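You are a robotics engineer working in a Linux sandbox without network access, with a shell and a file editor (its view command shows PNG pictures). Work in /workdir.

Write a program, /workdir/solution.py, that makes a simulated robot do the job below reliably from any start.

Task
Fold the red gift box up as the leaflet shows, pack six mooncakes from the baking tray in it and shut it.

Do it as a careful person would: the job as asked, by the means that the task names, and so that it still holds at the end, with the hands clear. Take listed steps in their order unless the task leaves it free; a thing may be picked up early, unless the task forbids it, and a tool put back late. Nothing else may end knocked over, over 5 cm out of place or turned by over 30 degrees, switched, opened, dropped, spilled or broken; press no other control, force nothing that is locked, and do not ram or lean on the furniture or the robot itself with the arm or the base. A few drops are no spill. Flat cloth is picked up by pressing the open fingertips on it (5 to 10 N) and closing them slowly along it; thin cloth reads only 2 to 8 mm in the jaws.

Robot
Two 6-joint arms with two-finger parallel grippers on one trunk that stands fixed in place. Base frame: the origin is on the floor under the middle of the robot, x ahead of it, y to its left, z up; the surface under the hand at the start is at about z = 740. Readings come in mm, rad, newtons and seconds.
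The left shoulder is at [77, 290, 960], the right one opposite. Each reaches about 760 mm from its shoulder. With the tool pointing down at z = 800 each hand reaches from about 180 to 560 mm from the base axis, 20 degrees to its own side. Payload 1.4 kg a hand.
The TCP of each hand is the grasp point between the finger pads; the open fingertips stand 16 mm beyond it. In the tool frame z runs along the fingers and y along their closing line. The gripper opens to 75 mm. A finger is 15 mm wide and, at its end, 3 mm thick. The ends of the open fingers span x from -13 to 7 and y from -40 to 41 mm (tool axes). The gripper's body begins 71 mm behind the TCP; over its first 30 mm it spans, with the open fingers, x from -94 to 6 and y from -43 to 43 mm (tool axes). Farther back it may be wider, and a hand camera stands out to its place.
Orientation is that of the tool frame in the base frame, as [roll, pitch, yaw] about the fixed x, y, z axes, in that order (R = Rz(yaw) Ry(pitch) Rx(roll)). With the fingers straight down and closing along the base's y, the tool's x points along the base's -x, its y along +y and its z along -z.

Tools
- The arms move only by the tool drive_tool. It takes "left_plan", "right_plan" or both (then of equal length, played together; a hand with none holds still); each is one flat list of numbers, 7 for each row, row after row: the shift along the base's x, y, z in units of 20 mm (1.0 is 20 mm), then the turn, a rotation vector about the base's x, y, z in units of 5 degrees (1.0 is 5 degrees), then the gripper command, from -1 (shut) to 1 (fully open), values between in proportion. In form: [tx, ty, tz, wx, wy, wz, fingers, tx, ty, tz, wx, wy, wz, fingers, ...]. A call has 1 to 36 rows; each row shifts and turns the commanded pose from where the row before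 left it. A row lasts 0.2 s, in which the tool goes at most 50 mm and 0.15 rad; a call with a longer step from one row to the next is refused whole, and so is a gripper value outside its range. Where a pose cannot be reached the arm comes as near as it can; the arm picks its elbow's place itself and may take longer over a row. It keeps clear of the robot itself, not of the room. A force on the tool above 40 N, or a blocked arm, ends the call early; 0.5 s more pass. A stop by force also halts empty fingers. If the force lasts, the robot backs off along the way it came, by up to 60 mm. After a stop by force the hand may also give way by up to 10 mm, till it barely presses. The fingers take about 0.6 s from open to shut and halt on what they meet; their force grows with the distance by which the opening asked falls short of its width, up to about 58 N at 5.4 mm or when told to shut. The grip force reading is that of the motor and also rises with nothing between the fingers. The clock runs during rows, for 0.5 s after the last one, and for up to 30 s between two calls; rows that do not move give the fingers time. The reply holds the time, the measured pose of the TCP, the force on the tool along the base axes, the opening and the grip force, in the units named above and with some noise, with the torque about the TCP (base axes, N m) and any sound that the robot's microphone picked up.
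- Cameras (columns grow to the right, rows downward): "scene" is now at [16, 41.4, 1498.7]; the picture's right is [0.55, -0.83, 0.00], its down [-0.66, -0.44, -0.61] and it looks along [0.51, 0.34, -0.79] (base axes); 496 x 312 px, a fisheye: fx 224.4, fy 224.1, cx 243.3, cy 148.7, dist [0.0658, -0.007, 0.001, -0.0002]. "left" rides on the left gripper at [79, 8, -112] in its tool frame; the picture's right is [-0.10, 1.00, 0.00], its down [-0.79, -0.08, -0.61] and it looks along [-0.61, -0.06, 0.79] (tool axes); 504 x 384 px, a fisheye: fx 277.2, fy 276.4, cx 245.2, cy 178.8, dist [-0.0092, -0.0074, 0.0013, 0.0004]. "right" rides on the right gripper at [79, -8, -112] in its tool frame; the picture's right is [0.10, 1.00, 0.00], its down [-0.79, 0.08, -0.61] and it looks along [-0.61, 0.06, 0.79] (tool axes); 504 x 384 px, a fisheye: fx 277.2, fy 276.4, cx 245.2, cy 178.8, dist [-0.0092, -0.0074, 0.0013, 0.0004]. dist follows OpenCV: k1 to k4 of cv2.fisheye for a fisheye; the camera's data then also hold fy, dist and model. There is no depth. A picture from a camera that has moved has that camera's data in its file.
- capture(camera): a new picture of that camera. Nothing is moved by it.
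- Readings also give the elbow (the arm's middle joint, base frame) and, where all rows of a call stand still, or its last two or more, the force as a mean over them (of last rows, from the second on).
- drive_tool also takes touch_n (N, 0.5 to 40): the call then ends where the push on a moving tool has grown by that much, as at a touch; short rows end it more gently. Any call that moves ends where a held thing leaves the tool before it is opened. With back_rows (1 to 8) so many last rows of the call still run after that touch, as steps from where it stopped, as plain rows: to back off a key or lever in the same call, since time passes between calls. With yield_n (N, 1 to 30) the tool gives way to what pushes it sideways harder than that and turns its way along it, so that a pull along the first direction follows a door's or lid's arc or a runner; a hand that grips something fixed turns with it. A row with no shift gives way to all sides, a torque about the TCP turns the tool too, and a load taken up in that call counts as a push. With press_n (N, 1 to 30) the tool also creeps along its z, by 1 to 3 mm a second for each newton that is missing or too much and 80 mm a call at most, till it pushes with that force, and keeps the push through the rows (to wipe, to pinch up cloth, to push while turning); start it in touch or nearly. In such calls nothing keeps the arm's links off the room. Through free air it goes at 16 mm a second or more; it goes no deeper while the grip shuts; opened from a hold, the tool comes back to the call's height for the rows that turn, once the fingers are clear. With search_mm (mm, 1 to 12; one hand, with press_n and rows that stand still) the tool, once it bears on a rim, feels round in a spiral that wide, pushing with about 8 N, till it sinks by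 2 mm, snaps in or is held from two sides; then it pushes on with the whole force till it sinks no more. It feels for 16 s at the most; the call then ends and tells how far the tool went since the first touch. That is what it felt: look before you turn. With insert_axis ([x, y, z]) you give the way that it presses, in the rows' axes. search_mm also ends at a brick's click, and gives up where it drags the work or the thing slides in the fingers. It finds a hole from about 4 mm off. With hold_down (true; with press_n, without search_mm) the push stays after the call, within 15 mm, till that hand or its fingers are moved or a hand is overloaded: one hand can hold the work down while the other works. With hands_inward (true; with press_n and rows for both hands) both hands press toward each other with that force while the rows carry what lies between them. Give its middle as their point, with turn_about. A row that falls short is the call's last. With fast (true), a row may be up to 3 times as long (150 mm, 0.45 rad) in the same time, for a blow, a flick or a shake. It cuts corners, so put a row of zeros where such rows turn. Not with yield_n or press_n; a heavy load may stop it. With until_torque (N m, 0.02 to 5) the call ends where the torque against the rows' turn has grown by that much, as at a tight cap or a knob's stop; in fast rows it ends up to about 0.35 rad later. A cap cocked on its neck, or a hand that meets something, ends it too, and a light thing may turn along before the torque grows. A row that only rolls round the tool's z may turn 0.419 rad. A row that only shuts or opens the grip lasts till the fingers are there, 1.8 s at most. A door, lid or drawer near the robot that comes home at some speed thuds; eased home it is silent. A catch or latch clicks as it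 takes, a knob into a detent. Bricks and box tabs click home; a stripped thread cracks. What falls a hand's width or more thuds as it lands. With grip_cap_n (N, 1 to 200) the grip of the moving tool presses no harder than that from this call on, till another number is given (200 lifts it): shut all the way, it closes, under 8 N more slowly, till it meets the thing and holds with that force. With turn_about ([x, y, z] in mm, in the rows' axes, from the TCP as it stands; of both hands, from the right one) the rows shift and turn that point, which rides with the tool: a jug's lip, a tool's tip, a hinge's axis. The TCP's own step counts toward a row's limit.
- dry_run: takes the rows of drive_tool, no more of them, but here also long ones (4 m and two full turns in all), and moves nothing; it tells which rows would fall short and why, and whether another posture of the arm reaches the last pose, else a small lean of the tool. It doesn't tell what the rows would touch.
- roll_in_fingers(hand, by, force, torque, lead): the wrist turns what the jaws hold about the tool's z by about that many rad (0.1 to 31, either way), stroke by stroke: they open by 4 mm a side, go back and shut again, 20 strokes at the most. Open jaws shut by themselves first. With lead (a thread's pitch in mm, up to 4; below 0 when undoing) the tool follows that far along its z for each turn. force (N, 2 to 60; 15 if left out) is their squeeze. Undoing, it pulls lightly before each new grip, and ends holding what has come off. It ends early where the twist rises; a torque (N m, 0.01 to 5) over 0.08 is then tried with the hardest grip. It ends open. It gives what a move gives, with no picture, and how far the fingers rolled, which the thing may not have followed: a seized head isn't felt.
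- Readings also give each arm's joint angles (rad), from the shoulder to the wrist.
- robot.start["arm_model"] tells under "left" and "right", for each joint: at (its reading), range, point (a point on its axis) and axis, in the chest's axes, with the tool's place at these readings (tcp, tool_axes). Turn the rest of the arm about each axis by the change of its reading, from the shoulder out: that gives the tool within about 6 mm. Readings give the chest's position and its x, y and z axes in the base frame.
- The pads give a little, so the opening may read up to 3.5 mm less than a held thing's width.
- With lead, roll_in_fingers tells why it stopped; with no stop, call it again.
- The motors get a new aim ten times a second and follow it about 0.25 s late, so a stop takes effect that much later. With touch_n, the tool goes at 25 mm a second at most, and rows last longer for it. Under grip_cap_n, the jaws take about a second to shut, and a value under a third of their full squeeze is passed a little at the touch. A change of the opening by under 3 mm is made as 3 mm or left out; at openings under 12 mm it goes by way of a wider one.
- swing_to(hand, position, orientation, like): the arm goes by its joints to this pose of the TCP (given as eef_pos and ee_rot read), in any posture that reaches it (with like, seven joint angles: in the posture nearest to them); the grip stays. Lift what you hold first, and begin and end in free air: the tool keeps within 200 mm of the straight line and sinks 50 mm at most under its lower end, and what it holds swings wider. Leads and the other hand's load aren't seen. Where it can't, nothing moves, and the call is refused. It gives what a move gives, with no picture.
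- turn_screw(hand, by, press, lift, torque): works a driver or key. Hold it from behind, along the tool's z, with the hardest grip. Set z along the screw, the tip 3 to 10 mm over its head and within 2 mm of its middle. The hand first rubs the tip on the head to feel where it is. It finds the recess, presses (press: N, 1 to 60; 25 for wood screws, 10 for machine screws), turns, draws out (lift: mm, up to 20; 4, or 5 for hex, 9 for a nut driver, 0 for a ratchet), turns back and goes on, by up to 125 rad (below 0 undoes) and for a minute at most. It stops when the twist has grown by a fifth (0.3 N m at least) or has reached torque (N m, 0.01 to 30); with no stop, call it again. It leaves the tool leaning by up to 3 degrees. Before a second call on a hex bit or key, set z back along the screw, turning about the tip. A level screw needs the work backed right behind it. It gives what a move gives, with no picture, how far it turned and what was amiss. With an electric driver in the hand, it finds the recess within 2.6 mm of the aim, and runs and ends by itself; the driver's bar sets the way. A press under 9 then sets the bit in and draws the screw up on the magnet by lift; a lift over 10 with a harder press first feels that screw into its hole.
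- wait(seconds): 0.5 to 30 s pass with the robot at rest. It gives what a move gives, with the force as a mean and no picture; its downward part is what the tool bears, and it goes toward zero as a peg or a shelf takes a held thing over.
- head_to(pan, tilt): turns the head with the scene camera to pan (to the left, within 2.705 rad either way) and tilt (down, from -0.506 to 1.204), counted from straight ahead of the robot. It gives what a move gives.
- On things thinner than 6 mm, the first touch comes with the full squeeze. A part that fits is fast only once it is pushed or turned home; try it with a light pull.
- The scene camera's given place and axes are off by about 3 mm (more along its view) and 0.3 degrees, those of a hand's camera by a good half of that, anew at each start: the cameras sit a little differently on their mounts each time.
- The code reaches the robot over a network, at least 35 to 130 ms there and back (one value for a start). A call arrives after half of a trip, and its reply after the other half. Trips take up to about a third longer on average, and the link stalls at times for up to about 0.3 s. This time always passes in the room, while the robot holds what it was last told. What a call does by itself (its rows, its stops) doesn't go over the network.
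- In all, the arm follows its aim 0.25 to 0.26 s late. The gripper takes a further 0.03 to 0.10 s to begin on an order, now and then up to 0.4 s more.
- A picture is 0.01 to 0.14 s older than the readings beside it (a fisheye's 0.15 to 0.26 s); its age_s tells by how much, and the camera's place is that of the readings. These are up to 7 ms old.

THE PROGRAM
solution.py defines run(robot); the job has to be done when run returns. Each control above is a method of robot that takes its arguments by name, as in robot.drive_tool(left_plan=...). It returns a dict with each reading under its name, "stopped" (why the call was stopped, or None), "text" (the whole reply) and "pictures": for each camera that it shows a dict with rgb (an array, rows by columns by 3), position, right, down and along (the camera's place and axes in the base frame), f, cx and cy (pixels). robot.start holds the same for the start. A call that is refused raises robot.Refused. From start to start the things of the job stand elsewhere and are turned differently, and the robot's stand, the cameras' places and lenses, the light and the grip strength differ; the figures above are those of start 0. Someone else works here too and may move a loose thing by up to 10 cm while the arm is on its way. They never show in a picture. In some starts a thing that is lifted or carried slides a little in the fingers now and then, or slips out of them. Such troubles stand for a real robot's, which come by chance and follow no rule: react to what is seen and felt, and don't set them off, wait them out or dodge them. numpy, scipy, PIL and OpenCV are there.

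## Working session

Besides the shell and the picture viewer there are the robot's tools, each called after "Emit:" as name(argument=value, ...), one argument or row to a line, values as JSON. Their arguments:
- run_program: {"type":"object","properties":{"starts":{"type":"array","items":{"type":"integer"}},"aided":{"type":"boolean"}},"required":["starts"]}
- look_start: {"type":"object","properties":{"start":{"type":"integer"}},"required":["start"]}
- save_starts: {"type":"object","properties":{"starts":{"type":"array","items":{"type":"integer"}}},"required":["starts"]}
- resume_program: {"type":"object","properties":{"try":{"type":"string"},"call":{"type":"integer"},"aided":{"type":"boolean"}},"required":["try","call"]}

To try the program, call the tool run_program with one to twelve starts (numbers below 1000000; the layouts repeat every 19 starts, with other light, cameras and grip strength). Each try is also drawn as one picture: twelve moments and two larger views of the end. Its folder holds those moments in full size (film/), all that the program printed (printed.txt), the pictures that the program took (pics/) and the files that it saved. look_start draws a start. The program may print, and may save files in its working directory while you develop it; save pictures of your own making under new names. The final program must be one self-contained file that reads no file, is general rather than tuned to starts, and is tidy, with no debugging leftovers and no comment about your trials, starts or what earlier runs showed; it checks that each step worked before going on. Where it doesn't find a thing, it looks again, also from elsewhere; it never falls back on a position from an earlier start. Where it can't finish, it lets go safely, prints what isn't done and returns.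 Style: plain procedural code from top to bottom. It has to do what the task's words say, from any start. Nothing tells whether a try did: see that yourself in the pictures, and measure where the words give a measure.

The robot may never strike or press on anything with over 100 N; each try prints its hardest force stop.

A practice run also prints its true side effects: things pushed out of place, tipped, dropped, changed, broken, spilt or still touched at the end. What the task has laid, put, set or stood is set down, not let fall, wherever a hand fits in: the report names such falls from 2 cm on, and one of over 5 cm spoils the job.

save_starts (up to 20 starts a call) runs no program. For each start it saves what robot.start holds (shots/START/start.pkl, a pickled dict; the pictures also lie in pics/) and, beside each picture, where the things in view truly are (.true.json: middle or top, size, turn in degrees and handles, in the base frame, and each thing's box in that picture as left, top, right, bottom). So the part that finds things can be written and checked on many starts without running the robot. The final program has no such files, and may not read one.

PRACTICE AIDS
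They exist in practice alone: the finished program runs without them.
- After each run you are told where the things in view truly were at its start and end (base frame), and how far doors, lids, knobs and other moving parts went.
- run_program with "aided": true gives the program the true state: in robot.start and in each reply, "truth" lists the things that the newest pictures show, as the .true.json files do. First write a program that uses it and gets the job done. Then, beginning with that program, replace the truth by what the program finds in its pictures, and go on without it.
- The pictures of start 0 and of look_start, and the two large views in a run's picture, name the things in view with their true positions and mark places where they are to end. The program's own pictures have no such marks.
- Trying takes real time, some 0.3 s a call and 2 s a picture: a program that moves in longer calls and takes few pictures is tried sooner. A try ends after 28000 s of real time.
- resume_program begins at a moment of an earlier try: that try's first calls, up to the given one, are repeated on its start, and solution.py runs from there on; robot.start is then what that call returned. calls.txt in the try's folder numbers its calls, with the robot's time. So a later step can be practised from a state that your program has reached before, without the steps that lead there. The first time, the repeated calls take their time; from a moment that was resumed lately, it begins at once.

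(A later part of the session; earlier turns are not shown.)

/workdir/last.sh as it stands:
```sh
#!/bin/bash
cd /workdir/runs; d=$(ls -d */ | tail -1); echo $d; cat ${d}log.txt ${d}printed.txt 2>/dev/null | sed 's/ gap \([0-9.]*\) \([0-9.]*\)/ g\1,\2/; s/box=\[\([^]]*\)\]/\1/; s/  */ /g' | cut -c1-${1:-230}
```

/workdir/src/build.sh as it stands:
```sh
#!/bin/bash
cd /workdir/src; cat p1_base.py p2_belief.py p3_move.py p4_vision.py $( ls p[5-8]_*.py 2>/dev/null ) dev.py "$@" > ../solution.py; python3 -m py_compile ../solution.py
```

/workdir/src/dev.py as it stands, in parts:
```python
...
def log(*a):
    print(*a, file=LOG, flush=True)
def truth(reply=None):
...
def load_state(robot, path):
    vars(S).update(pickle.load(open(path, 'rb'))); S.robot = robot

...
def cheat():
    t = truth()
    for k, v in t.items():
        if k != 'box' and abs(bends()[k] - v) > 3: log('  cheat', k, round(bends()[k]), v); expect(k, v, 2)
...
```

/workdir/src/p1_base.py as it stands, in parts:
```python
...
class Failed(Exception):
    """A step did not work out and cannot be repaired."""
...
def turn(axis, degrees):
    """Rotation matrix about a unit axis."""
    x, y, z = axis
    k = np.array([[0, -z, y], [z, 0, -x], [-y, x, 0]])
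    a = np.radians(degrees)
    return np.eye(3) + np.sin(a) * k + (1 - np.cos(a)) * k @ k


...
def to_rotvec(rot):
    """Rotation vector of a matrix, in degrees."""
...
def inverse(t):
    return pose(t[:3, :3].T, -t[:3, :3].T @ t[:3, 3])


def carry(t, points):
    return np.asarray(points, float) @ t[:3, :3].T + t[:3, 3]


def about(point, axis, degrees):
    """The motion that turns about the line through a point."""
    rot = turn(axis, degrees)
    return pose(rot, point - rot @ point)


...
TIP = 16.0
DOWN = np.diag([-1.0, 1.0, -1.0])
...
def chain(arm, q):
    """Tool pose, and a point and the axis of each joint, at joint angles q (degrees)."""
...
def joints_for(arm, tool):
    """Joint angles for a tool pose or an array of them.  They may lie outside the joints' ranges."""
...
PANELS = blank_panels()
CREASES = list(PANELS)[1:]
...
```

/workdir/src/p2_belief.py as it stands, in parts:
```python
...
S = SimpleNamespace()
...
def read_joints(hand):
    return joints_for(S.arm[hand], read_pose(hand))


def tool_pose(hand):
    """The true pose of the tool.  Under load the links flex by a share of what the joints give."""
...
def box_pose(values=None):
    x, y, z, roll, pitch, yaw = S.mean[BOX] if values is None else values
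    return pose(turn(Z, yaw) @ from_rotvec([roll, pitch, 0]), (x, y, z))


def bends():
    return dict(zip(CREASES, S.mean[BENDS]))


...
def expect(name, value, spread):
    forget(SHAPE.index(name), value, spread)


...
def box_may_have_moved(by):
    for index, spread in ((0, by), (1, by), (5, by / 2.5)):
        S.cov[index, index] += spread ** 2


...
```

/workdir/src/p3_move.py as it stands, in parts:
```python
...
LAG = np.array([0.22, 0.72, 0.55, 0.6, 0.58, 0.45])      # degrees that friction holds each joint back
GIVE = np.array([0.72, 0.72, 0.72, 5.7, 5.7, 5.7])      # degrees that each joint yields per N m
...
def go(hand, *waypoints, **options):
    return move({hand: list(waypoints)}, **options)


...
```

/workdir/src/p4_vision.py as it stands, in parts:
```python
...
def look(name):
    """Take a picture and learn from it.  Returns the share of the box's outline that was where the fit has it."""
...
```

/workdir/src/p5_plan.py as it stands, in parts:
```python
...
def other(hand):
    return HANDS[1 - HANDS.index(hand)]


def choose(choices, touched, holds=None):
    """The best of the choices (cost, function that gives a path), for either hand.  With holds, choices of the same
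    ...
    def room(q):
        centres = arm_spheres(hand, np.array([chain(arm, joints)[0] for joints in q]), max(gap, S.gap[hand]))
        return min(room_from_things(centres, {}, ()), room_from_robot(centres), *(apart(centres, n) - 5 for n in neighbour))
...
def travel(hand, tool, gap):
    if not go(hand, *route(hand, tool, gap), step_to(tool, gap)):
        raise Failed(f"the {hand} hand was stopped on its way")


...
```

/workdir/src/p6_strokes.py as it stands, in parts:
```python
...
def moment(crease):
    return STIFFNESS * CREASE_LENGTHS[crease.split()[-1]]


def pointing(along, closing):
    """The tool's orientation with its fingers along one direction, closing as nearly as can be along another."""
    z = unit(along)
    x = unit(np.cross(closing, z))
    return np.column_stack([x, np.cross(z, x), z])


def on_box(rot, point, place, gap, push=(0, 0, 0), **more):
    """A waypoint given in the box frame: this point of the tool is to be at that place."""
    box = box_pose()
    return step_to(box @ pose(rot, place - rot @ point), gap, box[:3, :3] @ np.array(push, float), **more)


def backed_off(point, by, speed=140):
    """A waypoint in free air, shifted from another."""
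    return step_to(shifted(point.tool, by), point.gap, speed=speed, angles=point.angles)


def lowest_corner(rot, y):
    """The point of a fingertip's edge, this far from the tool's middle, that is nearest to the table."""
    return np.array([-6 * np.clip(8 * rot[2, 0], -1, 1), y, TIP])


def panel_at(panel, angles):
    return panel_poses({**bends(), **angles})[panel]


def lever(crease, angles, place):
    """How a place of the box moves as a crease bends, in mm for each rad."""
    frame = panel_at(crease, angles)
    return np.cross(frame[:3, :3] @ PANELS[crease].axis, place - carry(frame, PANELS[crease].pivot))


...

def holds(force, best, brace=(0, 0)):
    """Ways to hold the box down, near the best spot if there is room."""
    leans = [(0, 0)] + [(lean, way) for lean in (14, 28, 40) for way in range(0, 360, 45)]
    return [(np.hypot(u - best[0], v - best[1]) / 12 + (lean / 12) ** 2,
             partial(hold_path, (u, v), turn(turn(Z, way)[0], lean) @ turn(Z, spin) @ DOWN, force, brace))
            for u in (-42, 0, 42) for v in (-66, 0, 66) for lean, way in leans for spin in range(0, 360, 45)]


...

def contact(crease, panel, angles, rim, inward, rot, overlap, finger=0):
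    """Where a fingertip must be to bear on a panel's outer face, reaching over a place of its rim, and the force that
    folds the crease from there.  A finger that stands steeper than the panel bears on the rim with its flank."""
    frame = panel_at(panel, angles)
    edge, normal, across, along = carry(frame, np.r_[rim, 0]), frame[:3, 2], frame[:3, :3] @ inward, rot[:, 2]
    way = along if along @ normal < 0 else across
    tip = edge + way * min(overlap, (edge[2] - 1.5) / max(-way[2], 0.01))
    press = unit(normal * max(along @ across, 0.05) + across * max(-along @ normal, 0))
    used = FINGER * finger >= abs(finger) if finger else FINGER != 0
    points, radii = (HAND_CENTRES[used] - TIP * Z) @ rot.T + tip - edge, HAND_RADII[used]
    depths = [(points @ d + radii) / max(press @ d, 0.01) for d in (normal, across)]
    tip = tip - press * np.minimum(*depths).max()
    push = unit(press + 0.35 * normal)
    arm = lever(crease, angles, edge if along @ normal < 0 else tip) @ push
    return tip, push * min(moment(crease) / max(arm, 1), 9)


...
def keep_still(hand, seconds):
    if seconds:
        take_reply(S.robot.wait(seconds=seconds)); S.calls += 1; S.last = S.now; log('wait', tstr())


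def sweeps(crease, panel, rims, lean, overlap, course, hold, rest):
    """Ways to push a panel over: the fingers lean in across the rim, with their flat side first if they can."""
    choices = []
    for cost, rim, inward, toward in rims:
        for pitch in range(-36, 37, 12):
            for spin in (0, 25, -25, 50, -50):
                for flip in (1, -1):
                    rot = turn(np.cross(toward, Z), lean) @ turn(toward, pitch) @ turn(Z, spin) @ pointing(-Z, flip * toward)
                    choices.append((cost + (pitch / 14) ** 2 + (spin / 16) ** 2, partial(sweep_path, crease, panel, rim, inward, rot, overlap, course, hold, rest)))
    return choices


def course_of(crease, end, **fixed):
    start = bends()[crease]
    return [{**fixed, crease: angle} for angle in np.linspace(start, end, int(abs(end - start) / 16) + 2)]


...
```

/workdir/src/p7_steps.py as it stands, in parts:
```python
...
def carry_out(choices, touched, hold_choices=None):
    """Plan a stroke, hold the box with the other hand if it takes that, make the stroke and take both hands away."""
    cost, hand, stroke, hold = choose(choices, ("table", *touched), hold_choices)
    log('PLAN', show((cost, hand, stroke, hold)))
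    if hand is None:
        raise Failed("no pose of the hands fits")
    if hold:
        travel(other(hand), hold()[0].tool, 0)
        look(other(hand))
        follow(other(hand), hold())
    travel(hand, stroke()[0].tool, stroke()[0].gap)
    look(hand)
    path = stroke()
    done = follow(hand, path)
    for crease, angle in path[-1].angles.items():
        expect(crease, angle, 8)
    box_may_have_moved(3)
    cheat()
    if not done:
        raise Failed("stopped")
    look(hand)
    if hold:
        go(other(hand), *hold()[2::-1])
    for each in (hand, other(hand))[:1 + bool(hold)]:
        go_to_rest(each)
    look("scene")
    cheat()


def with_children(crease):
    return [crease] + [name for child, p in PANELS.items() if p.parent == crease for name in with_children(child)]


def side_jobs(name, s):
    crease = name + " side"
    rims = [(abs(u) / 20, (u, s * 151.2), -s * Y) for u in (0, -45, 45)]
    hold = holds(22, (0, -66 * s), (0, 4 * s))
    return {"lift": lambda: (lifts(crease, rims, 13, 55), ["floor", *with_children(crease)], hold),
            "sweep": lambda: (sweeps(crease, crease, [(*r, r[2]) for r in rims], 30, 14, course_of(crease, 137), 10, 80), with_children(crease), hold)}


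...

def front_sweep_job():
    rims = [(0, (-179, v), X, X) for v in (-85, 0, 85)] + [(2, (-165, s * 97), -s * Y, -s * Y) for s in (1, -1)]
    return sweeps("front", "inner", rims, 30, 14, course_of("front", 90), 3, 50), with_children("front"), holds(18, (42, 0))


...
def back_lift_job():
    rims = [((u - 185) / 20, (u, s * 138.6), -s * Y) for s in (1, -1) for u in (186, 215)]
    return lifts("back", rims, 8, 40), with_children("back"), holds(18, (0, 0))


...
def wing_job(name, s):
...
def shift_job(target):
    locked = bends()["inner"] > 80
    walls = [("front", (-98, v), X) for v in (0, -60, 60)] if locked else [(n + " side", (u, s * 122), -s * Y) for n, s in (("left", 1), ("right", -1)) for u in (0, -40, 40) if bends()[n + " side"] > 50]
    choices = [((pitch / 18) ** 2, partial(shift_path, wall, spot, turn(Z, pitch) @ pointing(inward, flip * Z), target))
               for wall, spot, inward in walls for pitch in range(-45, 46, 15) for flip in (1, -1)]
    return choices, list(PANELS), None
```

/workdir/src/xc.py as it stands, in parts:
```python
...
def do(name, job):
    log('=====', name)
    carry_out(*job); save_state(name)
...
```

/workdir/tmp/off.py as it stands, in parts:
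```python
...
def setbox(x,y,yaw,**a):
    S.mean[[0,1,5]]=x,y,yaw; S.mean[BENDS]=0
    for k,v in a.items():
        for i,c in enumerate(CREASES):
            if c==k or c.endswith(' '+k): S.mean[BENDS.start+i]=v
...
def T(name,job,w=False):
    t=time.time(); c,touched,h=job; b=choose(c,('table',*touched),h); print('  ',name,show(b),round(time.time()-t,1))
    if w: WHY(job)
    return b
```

```bash
cd /workdir; ./last.sh 200 | sed -n '/^#4 /,/^#18/p' | grep look;  ./last.sh 200 | sed -n '/^#19 /,/^#27/p;/^#44 /,/^#52/p;/^#93 /,/^#99/p'
```

```text
#5 look left n=169 ok=1.00 chi=6 box [435.8 187. 17.9] cam [ 3.4 13.4 7.3 1.1 0.9 -3.7] | 438 181 741 18 0
#7 look left n=102 ok=0.98 chi=2 box [434.7 187.5 17.9] cam [ 0.4 -0.9 -1.8 0. 0. 0. ] | 438 181 741 18 0
#9 look left n=119 ok=0.92 chi=1 box [434.8 187.5 18. ] cam [-0.5 -1. -0.4 -0. 0.1 -0.1] | 438 181 741 18 0
#12 look right n=192 ok=1.00 chi=1 box [434.7 187.7 17.9] cam [ 2.4 2.8 1.9 1.3 -1.2 1.9] | 438 181 741 18 0
#14 look right n=110 ok=0.99 chi=2 box [434.7 187.2 18. ] cam [-1.6 -0.6 -0.8 -0.1 -0.1 0.4] | 438 181 741 18 0
#16 look right n=151 ok=0.95 chi=3 box [434.6 186.7 18. ] cam [ 1.4 -1.9 -1.3 -0.2 0.1 0. ] | 438 181 741 18 0
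#18 look scene n=277 ok=1.00 chi=0 box [434.7 186.5 18. ] cam [-0.1 0. 0.3 -0. -0. 0. ] | 438 181 741 18 0
#19 t=43 r tip [ 1.4 -65.2 102.9] e [1.4 0.8 2.9] F [-3.9 -2. 0.3] g0.0,46.3 | 438 181 741 18 0 
#20 look right n=151 ok=0.99 chi=2 box [434.4 186.1 18. ] cam [ 0.3 0.1 -0. -0. 0.3 -0.2] | 438 181 741 18 0
#21 t=47 r tip [ -4.2 -63.8 4.8] e [-4.2 2.2 1.8] F [-2.8 -6. 24.4] g0.0,46.0 | 438 181 741 18 0 
#22 t=49 l tip [ -0.9 139.6 72. ] e [-0.9 -0.8 -0.6] F [-3.2 1.2 0.9] g34.0,0.0 | 438 181 741 18 0 
#23 look left n=92 ok=0.99 chi=2 box [433.8 186.5 18. ] cam [-0.8 0.6 0.5 -0.3 -0.2 0.1] | 438 181 741 18 0
#24 t=52 l tip [ 0.6 141.6 2.5] e [ 0.6 1.2 -0.2] F [ 3.4 -0.7 6.2] g33.8,0.0 | 438 181 741 18 0 
#25 t=57 l tip [ -1.6 144.8 71.3] e [-1.7 -3.6 -1.3] F [-3.5 0.4 -1.3] g34.0,0.0 | 438 181 741 18 0 ls=10 
 cheat left side 22 9.7
#26 look left n=89 ok=0.99 chi=1 box [434.4 188.1 18. ] cam [-0.2 0.1 0.1 -0.1 0. -0. ] ls=9 | 438 181 741 18 0 ls=10
#27 t=60 r tip [ -0.5 -66.7 94.3] e [-0.5 -0.7 -5.7] F [-2.4 -1.5 -1.3] g0.0,45.8 | 438 181 742 18 0 ls=10 
#44 t=115 l tip [ 6.3 68.4 100.8] e [ 0.4 2.4 -0.7] F [ 1.7 -0.1 0.3] g0.0,40.1 | 438 181 742 18 0 ls=81 lbe=-1 lfe=-1 
#45 look left n=133 ok=0.99 chi=2 box [433. 187.4 18. ] cam [-0.6 0.9 0.3 -0.1 0. -0.1] ls=84 | 438 181 742 18 0 ls=81 lbe=-1 lfe=-1
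#46 t=118 l tip [ 4.6 65. 4.2] e [-1.2 -1. -0.3] F [ 0.9 4.8 24.7] g0.0,40.6 | 438 181 741 18 0 ls=81 lbe=-1 lfe=-1 
#47 t=122 r tip [ 7.7 -139.7 78.6] e [2. 1. 4.] F [-5.1 -2.8 -0.1] g34.2,0.0 | 438 181 741 18 0 ls=81 lbe=-1 lfe=-1 
#48 look right n=112 ok=1.00 chi=0 box [433.1 187.3 18. ] cam [-0.1 -0.1 0.1 0. 0. -0. ] ls=84 | 438 181 741 18 0 ls=81 lbe=-1 lfe=-1
#49 t=125 r tip [ 4.9 -142.1 4.7] e [-0.8 -1.4 -0. ] F [5.1 2.4 7.2] g34.0,0.0 | 438 181 741 18 0 ls=81 lbe=-1 lfe=-1 
#50 t=130 r tip [ 2.3 -148.3 68.7] e [-3.3 0.4 -5.9] F [ 6.2 2.1 -1.2] g34.2,0.1 | 436 187 741 17 0 ls=81 lbe=-1 lfe=-1 
 cheat right side 22 0.1
#51 look right n=117 ok=1.00 chi=3 box [431.6 191.8 17.7] cam [ 0.2 -0.3 -0. -0. 0. -0. ] ls=84 | 436 187 741 17 0 ls=81 lbe=-1 lfe=-1
#52 t=134 l tip [ 4. 65.4 99.8] e [-1.8 -0.6 -1.6] F [-0.4 -0.6 -1.6] g0.0,40.8 | 436 187 742 17 0 ls=81 lbe=-1 lfe=-1 
#93 t=244 r tip [-40. -64.2 103.5] e [2. 1.8 3.5] F [-3.3 -2.7 -0.1] g0.0,46.3 | 432 196 742 17 0 rs=0 ls=81 
#94 look right n=135 ok=0.99 chi=1 box [427.8 201.4 17.3] cam [ 0.2 -0.5 -0.2 -0.1 -0. -0. ] ls=83 | 432 196 742 17 0 rs=0 ls=81
#95 t=248 r tip [-43.5 -64.3 5.7] e [-1.5 1.7 2.7] F [-1.6 -0.7 17.9] g0.0,45.8 | 432 196 741 17 0 rs=0 ls=81 
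#96 t=251 l tip [-119.6 128.8 97.9] e [-2.6 0.4 -1.2] F [-0.6 -0.2 1.9] g0.0,45.3 | 432 196 741 17 0 rs=0 lfe=-1 ls=81 
#97 look left n=208 ok=0.90 chi=1 box [427.4 201.4 17.3] cam [ 0.5 0.5 -0.4 -0. -0. 0.1] ls=83 | 432 196 741 17 0 rs=0 lfe=-1 ls=81
#98 t=257 l tip [-49.7 99.5 28.6] e [-6. 31. -0.7] F [-0.6 4. 2.4] g0.0,46.1 | 435 193 742 16 1 ls=107 lfe=12 rs=0 front=-2 top=1 inner=2 lbe=-1 
#99 t=259 l tip [-131. 76.5 45.1] e 0 F [-0.7 -1. 0.9] g0.0,45.7 stopped in row 8 (right hand): the force on the tool passed its limit at 40 N (the readings are from after the stop); the commanded pos
```

```bash
cd /workdir/src
cat >> xc.py <<'E'
_follow = follow
def follow(hand, path):
    if not getattr(S, 'stepwise', 0) or len(path) == 5: return _follow(hand, path)
    return all(_follow(hand, [p]) for p in path)
E
cat > x9.py <<'E'
@guarded
def run(robot):
    load_state(robot, '/workdir/runs/035_start2/state_left_sweep.pkl'); S.stepwise = 1
    do('right_lift', side_jobs('right', -1)['lift']())
E
./build.sh xc.py x9.py
```

```text
(no output)
```

Emit:
resume_program(
  try="035_start2",
  call=43,
  aided=true,
)

```text
start 2: the program ran to its end; ended at 149 s after 25 calls; force stops 0; side effects: none; picture: runs/036_start2/film.png
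truly, at the start (base frame, mm): red gift box middle [438.0, 181.0, 741.0], turned -72.0 degrees; mooncake middle [402.0, -154.0, 756.0], turned 135.0 degrees; red gift box inside top [439.0, 182.0, 743.0], turned -72.0 degrees; mooncake middle [322.0, -145.0, 756.0], turned 101.0 degrees; mooncake middle [410.0, -74.0, 756.0], turned 118.0 degrees; mooncake middle [330.0, -66.0, 756.0], turned 84.0 degrees; mooncake middle [489.0, -82.0, 756.0], turned 152.0 degrees; mooncake middle [481.0, -162.0, 756.0], turned 169.0 degrees; baking tray middle [406.0, -114.0, 746.0], turned -96.0 degrees; red gift box inner wall middle [289.0, 133.0, 741.0], turned to -0.0 degrees (shut 90.0, open 0.0); red gift box wall top middle [315.0, 142.0, 741.0], turned to -0.0 degrees (shut 90.0, open 0.0); red gift box front wall middle [341.0, 150.0, 741.0], turned to -0.0 degrees (shut 90.0, open 0.0); red gift box right front ear middle [379.0, 30.0, 741.0], turned to -0.0 degrees (shut 90.0, open 0.0); red gift box left front ear middle [302.0, 270.0, 741.0], turned to -0.0 degrees (shut 90.0, open 0.0); red gift box right side middle [476.0, 61.0, 741.0], turned to 0.0 degrees (shut 90.0, open 0.0); yellow t-shirt middle [616.0, -312.0, 752.0], its own corners (two of the hem, then the upper outer ends) [[491.0, -241.0, 742.0], [504.0, -238.0, 752.0], [592.0, -322.0, 756.0], [597.0, -338.0, 745.0]], the middle of its top edge [518.0, -383.0, 749.0], 25% lying open
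truly, at the end (base frame, mm): red gift box middle [438.0, 182.0, 742.0], turned -72.0 degrees; mooncake middle [402.0, -154.0, 756.0], turned 135.0 degrees; red gift box inside top [440.0, 183.0, 743.0], turned -72.0 degrees; mooncake middle [322.0, -145.0, 756.0], turned 101.0 degrees; mooncake middle [410.0, -74.0, 756.0], turned 118.0 degrees; mooncake middle [330.0, -66.0, 756.0], turned 84.0 degrees; mooncake middle [489.0, -82.0, 756.0], turned 152.0 degrees; mooncake middle [481.0, -162.0, 756.0], turned 169.0 degrees; red gift box left front ear middle [308.0, 251.0, 766.0], turned to -0.8 degrees (shut 90.0, open 0.0); red gift box left side middle [405.0, 283.0, 766.0], turned to 81.1 degrees (shut 90.0, open 0.0); red gift box left back ear middle [501.0, 314.0, 766.0], turned to -0.8 degrees (shut 90.0, open 0.0); baking tray middle [406.0, -114.0, 746.0], turned -96.0 degrees; red gift box front wall middle [342.0, 151.0, 742.0], turned to 0.0 degrees (shut 90.0, open 0.0); red gift box wall top middle [315.0, 142.0, 742.0], turned to -0.0 degrees (shut 90.0, open 0.0); red gift box inner wall middle [289.0, 134.0, 742.0], turned to -0.0 degrees (shut 90.0, open 0.0); yellow t-shirt middle [616.0, -312.0, 752.0], its own corners (two of the hem, then the upper outer ends) [[491.0, -241.0, 742.0], [504.0, -238.0, 752.0], [592.0, -322.0, 756.0], [597.0, -338.0, 745.0]], the middle of its top edge [518.0, -383.0, 749.0], 25% lying open
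truly, parts that move: red gift box inner wall turns from 90 (shut) to 0 (open) degrees: -0 at the start, -0 to -0 on the way, -0 at the end; red gift box wall top turns from 90 (shut) to 0 (open) degrees: -0 at the start, -0 to -0 on the way, -0 at the end; red gift box front wall turns from 90 (shut) to 0 (open) degrees: -0 at the start, -0 to -0 on the way, 0 at the end; red gift box right front ear turns from 90 (shut) to 0 (open) degrees: -0 at the start, -0 to -0 on the way, -0 at the end; red gift box left front ear turns from 90 (shut) to 0 (open) degrees: -0 at the start, -5.5 to -0 on the way, -0.8 at the end; red gift box right side turns from 90 (shut) to 0 (open) degrees: 0 at the start, 0 to 19.1 on the way, 3.2 at the end; red gift box left side turns from 90 (shut) to 0 (open) degrees: 0 at the start, 0 to 137.2 on the way, 81.1 at the end; red gift box left back ear turns from 90 (shut) to 0 (open) degrees: 0 at the start, -5.5 to 0 on the way, -0.8 at the end
```

```bash
cd /workdir; ./last.sh 170 | sed -n '/^#48 /,/^#65/p'
```

```text
#48 look right n=114 ok=0.99 chi=0 box [433. 187.5 18. ] cam [ 0.1 -0.1 0.2 0. 0. -0.1] ls=84 | 438 181 741 18 0 ls=81 lbe=-1 lfe=-1
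#49 t=124 r tip [ 6.2 -141.3 77.6] e [ 0.6 -0.6 2.9] F [-4.8 -2.1 -0.3] g34.2,0.0 | 438 181 741 18 0 ls=81 lbe=-1 lfe=-1 
#50 t=125 r tip [ 5.3 -140. 15.4] e [-0.3 0.8 1.7] F [2.8 0.9 1.3] g34.2,0.1 | 438 181 741 18 0 ls=81 lbe=-1 lfe=-1 
#51 t=126 r tip [ 6.7 -140.2 7.4] e [1. 0.5 3.7] F [0.8 0.3 1.5] g34.2,0.1 | 438 181 741 18 0 ls=81 lbe=-1 lfe=-1 
#52 t=127 r tip [ 5.6 -141.4 4.8] e [ 0. -0.7 0.1] F [-1.1 0.5 4.3] g34.0,0.0 | 438 181 741 18 0 ls=81 lbe=-1 lfe=-1 
#53 t=128 r tip [ 4.2 -138.9 4.6] e [-1.5 -4.1 -0.1] F [-5.2 -5.1 7.3] g34.4,1.4 | 438 181 741 18 0 ls=81 lbe=-1 lfe=-1 
#54 t=130 r tip [ 3.8 -133.7 4.6] e [-1.9 1. -0.1] F [ -2.9 -12.6 7. ] g35.3,5.3 | 438 181 741 18 0 ls=81 lbe=-1 lfe=-1 
#55 t=131 r tip [ 3.5 -133.6 4.4] e [-2.2 1.1 -0.3] F [ -6.2 -13.5 -0.1] g35.3,5.4 | 438 181 741 18 0 ls=81 lbe=-1 lfe=-1 
#56 t=132 r tip [ 3.6 -133.8 6.4] e [-2. 0.6 -5.5] F [ -3.5 -14.3 -2.6] g35.3,6.0 | 438 181 741 18 0 rs=2 ls=81 lbe=-1 lfe=-1 
#57 t=132 r tip [ 5.2 -131.8 17.6] e [-0.5 1.3 -1.3] F [ -1.1 -12.9 -2.9] g35.3,6.4 | 438 182 741 18 0 rs=15 ls=81 lbe=-1 lfe=-1 
#58 t=134 r tip [ 5.4 -130.3 21.1] e [-0.2 -1.6 -8.8] F [ 0.7 -14.5 -1.2] g35.5,7.9 | 438 182 741 18 0 rs=19 ls=81 lbe=-1 lfe=-1 
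#59 t=135 r tip [-21.9 -27.8 47. ] e [-27.5 95. 8.4] F [ 5.1 2.1 -0.8] g34.2,0.1 | 438 182 741 18 0 ls=81 lbe=-1 lfe=-1 rs=3 
#60 t=136 r tip [-26.6 -29.4 39.6] e [-32.3 85.4 -6.5] F [-2.9 -2.1 0.6] g34.2,0.1 | 438 182 741 18 0 ls=81 lbe=-1 rs=3 lfe=-1 
#61 t=137 r tip [ -3.1 -109.7 30.3] e [ -8.7 5. -15.8] F [ 0.4 0.6 -0.9] g34.2,0.0 | 438 182 741 18 0 ls=81 rs=3 lbe=-1 lfe=-1 
#62 t=138 r tip [ 2.4 -128.1 49.4] e [-3.2 0.4 -4.8] F [ 3.9 1.9 -0.8] g34.2,0.0 | 438 182 741 18 0 ls=81 rs=3 lbe=-1 lfe=-1 
#63 t=139 r tip [ 3.1 -148.8 68.1] e [-2.5 -0. -6.6] F [-0.6 0.2 -0.6] g34.2,0.1 | 438 182 741 18 0 ls=81 rs=3 lbe=-1 lfe=-1 
 cheat right side 22 3.2
#64 look right n=117 ok=1.00 chi=1 box [431.6 188.2 18.3] cam [ 0.2 -0. 0.1 0.1 -0.1 -0. ] ls=84 rs=3 | 438 182 741 18 0 ls=81 rs=3 lbe=-1 lfe=-1
#65 t=143 l tip [ 4.4 66.7 99.3] e [-1.4 0.7 -2.2] F [ 0.7 -0.1 -2.3] g0.0,40.4 | 438 182 742 18 0 rs=3 ls=81 lbe=-1 lfe=-1 
```

```bash
cd /workdir/src
cat > x9.py <<'E'
@guarded
def run(robot):
    load_state(robot, '/workdir/runs/035_start2/state_left_sweep.pkl')
    job = side_jobs('right', -1)['lift']()
    cost, hand, stroke, hold = choose(job[0], ('table', *job[1]), job[2])
    travel('left', hold()[0].tool, 0); look('left'); follow('left', hold())
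    travel(hand, stroke()[0].tool, 34); look(hand)
    for name, cuts in (('all', [9]), ('load|arc', [6, 9]), ('slide|load arc', [5, 9]), ('..|up', [7, 9])):
        log('--', name)
        p = stroke(); follow(hand, p[:4]); a = 4
        for b in cuts: go(hand, *p[a:b]); a = b
        pause = lambda: keep_still(hand, 2)
        pause()
        go(hand, p[6], p[4], p[2], p[1], backed_off(p[1], 20 * Z)); 
        box_may_have_moved(3); look(hand)
E
./build.sh xc.py x9.py
```

```text
(no output)
```

Emit:
resume_program(
  try="035_start2",
  call=43,
  aided=true,
)

```text
start 2: the program ran to its end; ended at 170 s after 28 calls; force stops 0; side effects: giftbox is still touched; picture: runs/037_start2/film.png
truly, at the start (base frame, mm): red gift box middle [438.0, 181.0, 741.0], turned -72.0 degrees; mooncake middle [402.0, -154.0, 756.0], turned 135.0 degrees; red gift box inside top [439.0, 182.0, 743.0], turned -72.0 degrees; mooncake middle [322.0, -145.0, 756.0], turned 101.0 degrees; mooncake middle [410.0, -74.0, 756.0], turned 118.0 degrees; mooncake middle [330.0, -66.0, 756.0], turned 84.0 degrees; mooncake middle [489.0, -82.0, 756.0], turned 152.0 degrees; mooncake middle [481.0, -162.0, 756.0], turned 169.0 degrees; baking tray middle [406.0, -114.0, 746.0], turned -96.0 degrees; red gift box inner wall middle [289.0, 133.0, 741.0], turned to -0.0 degrees (shut 90.0, open 0.0); red gift box wall top middle [315.0, 142.0, 741.0], turned to -0.0 degrees (shut 90.0, open 0.0); red gift box front wall middle [341.0, 150.0, 741.0], turned to -0.0 degrees (shut 90.0, open 0.0); red gift box right front ear middle [379.0, 30.0, 741.0], turned to -0.0 degrees (shut 90.0, open 0.0); red gift box left front ear middle [302.0, 270.0, 741.0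], turned to -0.0 degrees (shut 90.0, open 0.0); red gift box right side middle [476.0, 61.0, 741.0], turned to 0.0 degrees (shut 90.0, open 0.0); yellow t-shirt middle [616.0, -312.0, 752.0], its own corners (two of the hem, then the upper outer ends) [[491.0, -241.0, 742.0], [504.0, -238.0, 752.0], [592.0, -322.0, 756.0], [597.0, -338.0, 745.0]], the middle of its top edge [518.0, -383.0, 749.0], 25% lying open
truly, at the end (base frame, mm): red gift box middle [438.0, 185.0, 741.0], turned -71.0 degrees; mooncake middle [402.0, -154.0, 756.0], turned 135.0 degrees; red gift box inside top [440.0, 185.0, 743.0], turned -71.0 degrees; mooncake middle [322.0, -145.0, 756.0], turned 101.0 degrees; mooncake middle [410.0, -74.0, 756.0], turned 118.0 degrees; mooncake middle [330.0, -66.0, 756.0], turned 84.0 degrees; mooncake middle [489.0, -82.0, 756.0], turned 152.0 degrees; mooncake middle [481.0, -162.0, 756.0], turned 169.0 degrees; red gift box left side middle [404.0, 285.0, 766.0], turned to 81.1 degrees (shut 90.0, open 0.0); red gift box right side middle [479.0, 65.0, 742.0], turned to 0.1 degrees (shut 90.0, open 0.0); red gift box left back ear middle [500.0, 317.0, 766.0], turned to -0.8 degrees (shut 90.0, open 0.0); red gift box right front ear middle [382.0, 33.0, 742.0], turned to 0.0 degrees (shut 90.0, open 0.0); red gift box left front ear middle [307.0, 252.0, 766.0], turned to -0.8 degrees (shut 90.0, open 0.0); red gift box right back ear middle [574.0, 98.0, 742.0], turned to 0.0 degrees (shut 90.0, open 0.0); red gift box back wall middle [534.0, 218.0, 741.0], turned to 0.0 degrees (shut 90.0, open 0.0); red gift box front wall middle [342.0, 152.0, 742.0], turned to 0.0 degrees (shut 90.0, open 0.0)
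truly, parts that move: red gift box inner wall turns from 90 (shut) to 0 (open) degrees: -0 at the start, -0 to -0 on the way, -0 at the end; red gift box wall top turns from 90 (shut) to 0 (open) degrees: -0 at the start, -0 to -0 on the way, -0 at the end; red gift box front wall turns from 90 (shut) to 0 (open) degrees: -0 at the start, -0 to -0 on the way, 0 at the end; red gift box right front ear turns from 90 (shut) to 0 (open) degrees: -0 at the start, -0 to -0 on the way, 0 at the end; red gift box left front ear turns from 90 (shut) to 0 (open) degrees: -0 at the start, -0.8 to -0 on the way, -0.8 at the end; red gift box right side turns from 90 (shut) to 0 (open) degrees: 0 at the start, 0 to 14.2 on the way, 0.1 at the end; red gift box left side turns from 90 (shut) to 0 (open) degrees: 81.2 at the start, 81.1 to 81.2 on the way, 81.1 at the end; red gift box left back ear turns from 90 (shut) to 0 (open) degrees: -0.8 at the start, -0.8 to -0.8 on the way, -0.8 at the end
```

```bash
cd /workdir; ./last.sh 170 | sed -n '/^#48 /,$p' | grep -v look | sed 's/ l[sbf]e*=[-0-9]*//g'
```

```text
-- all
#49 t=125 r tip [ 4.2 -140.9 4.7] e [-1.4 -0.1 0. ] F [3. 0.7 7.8] g34.0,0.0 | 438 181 741 18 0 
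#50 t=128 r tip [ 1.2 -132.7 12.6] e [-4.4 0.4 -6.3] F [ -4.6 -15.1 -1.9] g35.5,6.8 | 438 182 741 18 0 rs=10 
wait 438 182 741 18 0 rs=11
#52 t=133 r tip [ 0.4 -140.8 25.7] e [-5.3 -0.1 -8. ] F [-0.1 0.8 -2.3] g34.2,0.1 | 438 182 741 18 0 
-- load|arc
#54 t=136 r tip [ 5.5 -141. 4.5] e [-0.1 -0.2 -0.2] F [-1. 1.1 7.9] g34.0,0.2 | 438 182 741 18 0 
#55 t=138 r tip [ 3. -131.3 5.9] e [-2.6 3.4 1.2] F [ -1.3 -13. 6.7] g35.3,6.2 | 438 182 741 18 0 
#56 t=140 r tip [ 1.7 -132.2 12.4] e [-3.9 0.9 -6.5] F [ -3.8 -15.1 -3. ] g35.3,6.5 | 438 182 741 18 0 rs=10 
wait 438 183 741 18 0 rs=11
#58 t=146 r tip [ 1.8 -139.4 26.7] e [-3.9 1.3 -6.9] F [ 4.5 2.3 -0.8] g34.2,0.0 | 438 183 741 18 0 
-- slide|load arc
#60 t=149 r tip [ 5.3 -142.6 5. ] e [-0.4 -1.9 0.4] F [2.4 1.4 6.7] g34.0,0.1 | 438 183 741 18 0 
#61 t=150 r tip [ 3.2 -139.8 4.3] e [-2.5 -5.1 -0.4] F [-4.9 -5.5 6.6] g34.4,1.1 | 438 183 741 18 0 
#62 t=152 r tip [ 2.9 -131.4 15.1] e [-2.8 1.7 -3.8] F [ 5.4 -12.4 -3.6] g35.5,7.1 | 438 184 741 18 0 rs=13 
wait 438 184 741 18 0 rs=14
#64 t=158 r tip [ 1.9 -140.4 28. ] e [-3.8 0.4 -5.7] F [ 5. 1.5 -3.2] g34.2,0.0 | 438 184 741 18 0 
-- ..|up
#66 t=161 r tip [ 4.8 -143. 4.5] e [-0.8 -2.3 -0.2] F [-2.6 -0.6 7.1] g34.0,0.0 | 438 184 741 18 0 
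#67 t=163 r tip [ 1.1 -132.8 4.8] e [-4.5 1.9 0.1] F [ -7.9 -15.3 0.1] g35.3,6.8 | 438 184 741 18 0 
#68 t=164 r tip [ 1.1 -132. 12. ] e [-4.6 1.1 -6.8] F [ 4.9 -12.1 -3.9] g35.5,7.4 | 438 184 741 19 0 rs=10 
wait 438 185 741 19 0 rs=13
#70 t=170 r tip [ 1.5 -138.8 27. ] e [-4.1 1.9 -6.7] F [ 2.2 1.6 -1.3] g34.2,0.1 | 438 185 741 19 0 
```

```bash
cd /workdir/src
cat >> xc.py <<'E'
def spring(hand):
    """force from the joints' deflection, box frame, with friction taken off in the sense last moved"""
    arm, q = S.arm[hand], read_joints(hand)
    tool, points, axes = chain(arm, q)
    J = np.cross(axes, carry(tool, TIP * Z) - points) / 1000
    d = joints_for(arm, S.aim[hand]) - q
    f = np.linalg.lstsq(J * GIVE[:, None] / LAG[:, None], (d - LAG * S.sense[hand]) / LAG, rcond=None)[0]
    return box_pose()[:3, :3].T @ f
E
cat > x9.py <<'E'
@guarded
def run(robot):
    load_state(robot, '/workdir/runs/035_start2/state_left_sweep.pkl')
    job = side_jobs('right', -1)['lift']()
    cost, hand, stroke, hold = choose(job[0], ('table', *job[1]), job[2])
    travel('left', hold()[0].tool, 0); look('left'); follow('left', hold())
    travel(hand, stroke()[0].tool, 34); look(hand)
    p = stroke(); follow(hand, p[:7])
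    rot = stroke.args[3]; pad = lowest_corner(rot, -np.sign(rot[1, 1]) * 17)
    for a in range(4, 61, 4):
        bend = about(PANELS['right side'].pivot, PANELS['right side'].axis, a)
        go(hand, on_box(rot, pad, carry(bend, (0, -151.2, 0)), 34, 13 * bend[:3, 1] + min(a / 16, 1) * 5 * bend[:3, 2], speed=15))
        t = truth()['right side']; fr = about(PANELS['right side'].pivot, PANELS['right side'].axis, t)
        local = carry(inverse(box_pose() @ fr) @ tool_pose(hand), pad)
        log('  A', a, t, 'pad', local, 'spring', fr[:3, :3].T @ spring(hand), 'read', -fr[:3, :3].T @ box_pose()[:3, :3].T @ S.now[hand + '_contact_force'], 'rot', to_rotvec(box_pose()[:3, :3].T @ tool_pose(hand)[:3, :3] @ rot.T))
        if local[1] > -130: break
E
./build.sh xc.py x9.py
```

```text
(no output)
```

Emit:
resume_program(
  try="035_start2",
  call=43,
  aided=true,
)

```text
start 2: the program ran to its end; ended at 137 s after 16 calls; force stops 0; side effects: giftbox is still touched; picture: runs/038_start2/film.png
truly, at the start (base frame, mm): red gift box middle [438.0, 181.0, 741.0], turned -72.0 degrees; mooncake middle [402.0, -154.0, 756.0], turned 135.0 degrees; red gift box inside top [439.0, 182.0, 743.0], turned -72.0 degrees; mooncake middle [322.0, -145.0, 756.0], turned 101.0 degrees; mooncake middle [410.0, -74.0, 756.0], turned 118.0 degrees; mooncake middle [330.0, -66.0, 756.0], turned 84.0 degrees; mooncake middle [489.0, -82.0, 756.0], turned 152.0 degrees; mooncake middle [481.0, -162.0, 756.0], turned 169.0 degrees; baking tray middle [406.0, -114.0, 746.0], turned -96.0 degrees; red gift box inner wall middle [289.0, 133.0, 741.0], turned to -0.0 degrees (shut 90.0, open 0.0); red gift box wall top middle [315.0, 142.0, 741.0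], turned to -0.0 degrees (shut 90.0, open 0.0); red gift box front wall middle [341.0, 150.0, 741.0], turned to -0.0 degrees (shut 90.0, open 0.0); red gift box right front ear middle [379.0, 30.0, 741.0], turned to -0.0 degrees (shut 90.0, open 0.0); red gift box left front ear middle [302.0, 270.0, 741.0], turned to -0.0 degrees (shut 90.0, open 0.0); red gift box right side middle [476.0, 61.0, 741.0], turned to 0.0 degrees (shut 90.0, open 0.0); yellow t-shirt middle [616.0, -312.0, 752.0], its own corners (two of the hem, then the upper outer ends) [[491.0, -241.0, 742.0], [504.0, -238.0, 752.0], [592.0, -322.0, 756.0], [597.0, -338.0, 745.0]], the middle of its top edge [518.0, -383.0, 749.0], 25% lying open
truly, at the end (base frame, mm): red gift box middle [438.0, 182.0, 741.0], turned -72.0 degrees; red gift box inside top [439.0, 183.0, 743.0], turned -72.0 degrees; mooncake middle [322.0, -145.0, 756.0], turned 101.0 degrees; mooncake middle [410.0, -74.0, 756.0], turned 118.0 degrees; mooncake middle [330.0, -66.0, 756.0], turned 84.0 degrees; mooncake middle [489.0, -82.0, 756.0], turned 152.0 degrees; mooncake middle [481.0, -162.0, 756.0], turned 169.0 degrees; red gift box left side middle [405.0, 282.0, 766.0], turned to 81.2 degrees (shut 90.0, open 0.0); red gift box front wall middle [341.0, 151.0, 742.0], turned to 0.0 degrees (shut 90.0, open 0.0); red gift box left back ear middle [501.0, 314.0, 766.0], turned to -0.8 degrees (shut 90.0, open 0.0); red gift box right side middle [476.0, 62.0, 742.0], turned to 1.7 degrees (shut 90.0, open 0.0); red gift box left front ear middle [308.0, 251.0, 766.0], turned to -0.8 degrees (shut 90.0, open 0.0); red gift box back wall middle [534.0, 213.0, 741.0], turned to 0.0 degrees (shut 90.0, open 0.0);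 red gift box wall top middle [315.0, 142.0, 742.0], turned to -0.0 degrees (shut 90.0, open 0.0); red gift box right front ear middle [379.0, 31.0, 742.0], turned to 0.0 degrees (shut 90.0, open 0.0); red gift box inner wall middle [289.0, 134.0, 742.0], turned to -0.0 degrees (shut 90.0, open 0.0)
truly, parts that move: red gift box inner wall turns from 90 (shut) to 0 (open) degrees: -0 at the start, -0 to -0 on the way, -0 at the end; red gift box wall top turns from 90 (shut) to 0 (open) degrees: -0 at the start, -0 to -0 on the way, -0 at the end; red gift box front wall turns from 90 (shut) to 0 (open) degrees: -0 at the start, -0 to -0 on the way, 0 at the end; red gift box right front ear turns from 90 (shut) to 0 (open) degrees: -0 at the start, -0 to -0 on the way, 0 at the end; red gift box left front ear turns from 90 (shut) to 0 (open) degrees: -0 at the start, -0.8 to -0 on the way, -0.8 at the end; red gift box right side turns from 90 (shut) to 0 (open) degrees: 0 at the start, 0 to 17 on the way, 1.7 at the end; red gift box left side turns from 90 (shut) to 0 (open) degrees: 81.2 at the start, 81.2 to 81.2 on the way, 81.2 at the end; red gift box left back ear turns from 90 (shut) to 0 (open) degrees: -0.8 at the start, -0.8 to -0.8 on the way, -0.8 at the end
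```

```bash
cd /workdir; ./last.sh 170 | grep " A "
```

```text
 A 4 0.7 pad [ -2.4 -150. 1. ] spring [ 0.2 11.9 2.3] read [-3.4 11.2 1.5] rot [0.2 0.6 0.3]
 A 8 1.0 pad [ -2.6 -150.2 0.3] spring [-0.5 11.7 4. ] read [-0.8 12.3 2.8] rot [0.3 0.5 0.4]
 A 12 4.0 pad [ -2.6 -150.1 0.2] spring [-0.3 12.1 3.9] read [ 0. 12.1 3.1] rot [0.2 0.6 0.4]
 A 16 9.3 pad [ -2.4 -149.6 -0.2] spring [ 0.1 12.4 4.2] read [-3.7 11.8 3.8] rot [0.3 0.6 0.5]
 A 20 10.6 pad [ -2.3 -149.7 -0.1] spring [-1.2 11.9 6.1] read [-2.4 12.7 3.3] rot [0. 0.3 0.5]
 A 24 12.9 pad [ -1.9 -149.3 0.8] spring [-0.8 12.3 4.7] read [-9.2 10.6 5.4] rot [0.1 0.4 0.6]
 A 28 15.6 pad [ -1.9 -149.4 0.5] spring [-1.3 12.3 5.4] read [ 0.7 13.5 5.6] rot [-0.4 0.3 0.4]
 A 32 17.0 pad [ -1.4 -149.2 1.7] spring [-1.5 12.1 4.7] read [-10.1 8.8 3.6] rot [-0.3 0.2 0.2]
 A 36 1.7 pad [-24.5 -48.7 33.9] spring [-0.8 -1.5 2.7] read [-1.9 -0.9 0.8] rot [12.7 0.9 7.7]
```

```bash
cd /workdir/src
python3 - <<'E'
s=open('p6_strokes.py').read()
a=s.index('def holds('); b=s.index('def contact(')
s=s[:a]+'''FLOOR_SPOTS = [(u, v) for u in (-42, 0, 42) for v in (-66, 0, 66)]


def holds(force, best, brace=(0, 0), spots=FLOOR_SPOTS):
    """Ways to hold the box down, near the best spot if there is room."""
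    leans = [(0, 0)] + [(lean, way) for lean in (14, 28, 40) for way in range(0, 360, 45)]
    return [(np.hypot(u - best[0], v - best[1]) / 12 + (lean / 12) ** 2,
             partial(hold_path, (u, v), turn(turn(Z, way)[0], lean) @ turn(Z, spin) @ DOWN, force, brace))
            for u, v in spots for lean, way in leans for spin in range(0, 360, 45)]


def lift_path(crease, panel, rim, inward, rot, squeeze, top):
    """Start a crease: the pad of one finger slides along the table against a panel's cut edge and takes it up by
    friction.  If the panel does not hang on the crease, the whole blank tilts up about it."""
    gap, down, hinge = 34, -6 * Z, PANELS[crease]
    sense = 1 if panel in with_children(crease) else -1
    pad = lowest_corner(rot, -np.sign(rot[:, 1] @ inward) * gap / 2)
    rim = carry(panel_at(panel, {}), np.r_[rim, 0]) * (1, 1, 0)
    pull = 1.4 * moment(crease) / np.linalg.norm(lever(crease, {}, rim))

    def at(place, push=(0, 0, 0), **more):
        return on_box(rot, pad, place, gap, push, **more)

    def raised(angle, share):
        bend = about(hinge.pivot, hinge.axis, sense * angle)
        changes = {crease: angle}
        if sense < 0:
            changes.update(zip("xyz", carry(box_pose() @ bend, np.zeros(3))), roll=-angle * hinge.axis[0])
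        push = squeeze * (1 - 0.4 * angle / top) * bend[:3, 0:3] @ inward + share * pull * bend[:3, 2]
        return at(carry(bend, rim), push, speed=25 + 1.5 * angle, angles=changes)
    outside, rest = rim - 6 * inward, 0.5 * (top - 20)
    path = [at(outside + 70 * Z), at(outside + 9 * Z, speed=100), at(outside - Z, speed=25),
            at(outside, down, speed=40, then=partial(rests_on, level=0)),
            at(rim, down + 3 * inward, speed=25), at(rim, down + (squeeze + 1) * inward, speed=40)]
    path += [raised(angle, min(angle / 10, 1)) for angle in (0, 3, 8, 16, 26, 36, top)]
    path[-1].then = partial(keep_still, seconds=1)
    path += [raised(angle, 0) for angle in np.linspace(top, rest, 4)[1:]]
    loose = backed_off(path[-1], -14 * box_pose()[:3, :3] @ inward, 40)
    return path + [loose, backed_off(loose, 60 * Z)]


def lifts(crease, rims, squeeze, top):
    """Ways to start a crease, at any of these places: cost, panel, place on its rim, and the direction onto it."""
    return [(cost + (pitch / 14) ** 2,
             partial(lift_path, crease, panel, rim, inward, turn(np.cross(inward, Z), 9) @ turn(inward, pitch) @ pointing(-Z, flip * inward), squeeze, top))
            for cost, panel, rim, inward in rims for pitch in range(-40, 41, 10) for flip in (1, -1)]


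'''+s[b:]
s=s.replace('''                    choices.append((cost + (pitch / 14) ** 2 + (spin / 16) ** 2, partial(sweep_path''','''                    if rot[:, 0] @ toward > -0.2:
                        choices.append((cost + (pitch / 14) ** 2 + (spin / 16) ** 2, partial(sweep_path''')
s=s.replace('''def panel_at(''','''def with_children(crease):
    return [crease] + [name for child, p in PANELS.items() if p.parent == crease for name in with_children(child)]


def panel_at(''')
open('p6_strokes.py','w').write(s)
s=open('p7_steps.py').read()
a=s.index('def with_children'); b=s.index('def front_sweep_job')
s=s[:a]+'''SIDES = {"left": 1, "right": -1}


def side_lift_job(name):
    s, far = SIDES[name], other(name) + " side"
    rims = [(abs(u) / 20, far, (u, -s * 151.2), s * Y) for u in (0, -45, 45)]
    return lifts(name + " side", rims, 7 if bends()[far] < 3 else 3, 45), list(PANELS), holds(18, (0, 126 * s), (0, -2 * s), [(u, 126 * s) for u in (0, -35, 35)])


def side_sweep_job(name):
    s, crease = SIDES[name], name + " side"
    rims = [(abs(u) / 20, (u, s * 151.2), -s * Y, -s * Y) for u in (0, -45, 45)]
    return sweeps(crease, crease, rims, 30, 14, course_of(crease, 137), 10, 80), with_children(crease), holds(20, (0, -66 * s), (0, 2 * s))


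def ear_job(name, end, top, wait=0):
    s, e, crease = SIDES[name], -1 if end == "front" else 1, f"{name} {end} ear"
    rims = [(0, (e * 123, s * 143), -s * Y, -s * Y)]
    return sweeps(crease, crease, rims, 28, 31, course_of(crease, top), wait, 0.55 * (top - 12)), [crease, end], holds(14, (0, -66 * s))


def front_lift_job():
    rims = [(0, "inner", (-170, s * 96.8), -s * Y) for s in (1, -1)] + [(0, "inner", (-179, v), X) for v in (-85, 0, 85)]
    return lifts("front", rims, 12, 45), with_children("front"), holds(22, (42, 0))


'''+s[b:]
s=s.replace('''rims = [((u - 185) / 20, (u, s * 138.6), -s * Y) for s in (1, -1) for u in (186, 215)]
    return lifts("back", rims, 8, 40)''','''rims = [(0, name + " wing", (u, s * 138.6), -s * Y) for name, s in SIDES.items() for u in (186, 215)]
    return lifts("back", rims, 8, 40)''')
s=s.replace('''    for crease, angle in path[-1].angles.items():
        expect(crease, angle, 8)
    box_may_have_moved(3)
    cheat()
    if not done:
        raise Failed("stopped")
    look(hand)
    if hold:
        go(other(hand), *hold()[2::-1])
''','''    if not done:
        raise Failed("stopped")
    if hold:
        go(other(hand), *hold()[2::-1])
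    for name, value in path[-1].angles.items():
        if name in CREASES or not hold:
            expect(name, value, 8)
    box_may_have_moved(3)
    cheat()
    look(hand)
''')
open('p7_steps.py','w').write(s)
E
cat >> xc.py <<'E'
STEPS = [('ll', lambda: side_lift_job('left')), ('rl', lambda: side_lift_job('right')), ('ls', lambda: side_sweep_job('left')), ('rs', lambda: side_sweep_job('right')),
         ('lfe', lambda: ear_job('left', 'front', 150)), ('lbe', lambda: ear_job('left', 'back', 160, 5)), ('rfe', lambda: ear_job('right', 'front', 150)), ('rbe', lambda: ear_job('right', 'back', 160, 5)),
         ('fl', front_lift_job), ('fs', front_sweep_job), ('fr', front_roll_job),
         ('shift', lambda: shift_job((330, 110, 10))), ('bl', back_lift_job), ('bs', back_sweep_job), ('ft', flap_twist_job), ('fq', flap_roll_job),
         ('wl', lambda: wing_job('left', 1)), ('wr', lambda: wing_job('right', -1))]
def steps(robot, state, first, last):
    load_state(robot, '/workdir/runs/' + state + '.pkl')
    names = [n for n, _ in STEPS]
    for name, job in STEPS[names.index(first):names.index(last) + 1]:
        do(name, job())
        t = truth()
        if name in ('ll', 'rl', 'fl', 'bl') and t.get({'ll': 'left side', 'rl': 'right side', 'fl': 'front', 'bl': 'back'}[name], 9) < 4: raise Failed('lift')
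E
cat > x9.py <<'E'
@guarded
def run(robot):
    steps(robot, '035_start2/state_cal', 'll', 'fr')
E
./build.sh xc.py x9.py
cat > /workdir/tmp/t2.py <<'E'
exec(open('/workdir/tmp/off.py').read())
for p in [(438,181,18)]:
    setbox(*p); T('ll',side_lift_job('left')); T('rl',side_lift_job('right'))
    setbox(*p,side=80)
    for n in SIDES:
        for e in ('front','back'): T(n+e,ear_job(n,e,155))
    setbox(*p,side=80,ear=80); T('fl',front_lift_job())
E
python3 /workdir/tmp/t2.py
```

```text
   ll    7 lift r (-45, -151.2) z[ 0.5  0.1 -0.9]x[-0.9  0.1 -0.5] hold (0, 126) z[ 0.  0. -1.]x[-1.  0.  0.] 0.5
   rl    5 lift l (0, 151.2) z[ 0.  -0.2 -1. ]x[-1.  0.  0.] hold (0, -126) z[ 0.2  0.2 -1. ]x[-0.   1.   0.2] 0.2
   leftfront NONE 0.6
   leftback   10 sweep l (123, 143) z[ 0.  -0.5 -0.9]x[-1.  0.  0.] hold (0, -66) z[ 0.2  0.2 -1. ]x[ 0.7 -0.7 -0. ] 0.3
   rightfront    8 sweep r (-123, -143) z[ 0.2  0.5 -0.9]x[-1.   0.1 -0.2] hold (0, 66) z[ 0.  0. -1.]x[-1.  0.  0.] 0.2
   rightback NONE 0.4
   fl    1 lift r (-179, -85) z[ 0.2  0.  -1. ]x[ 0. -1.  0.] hold (42, 0) z[ 0.  0. -1.]x[0. 1. 0.] 0.6
```

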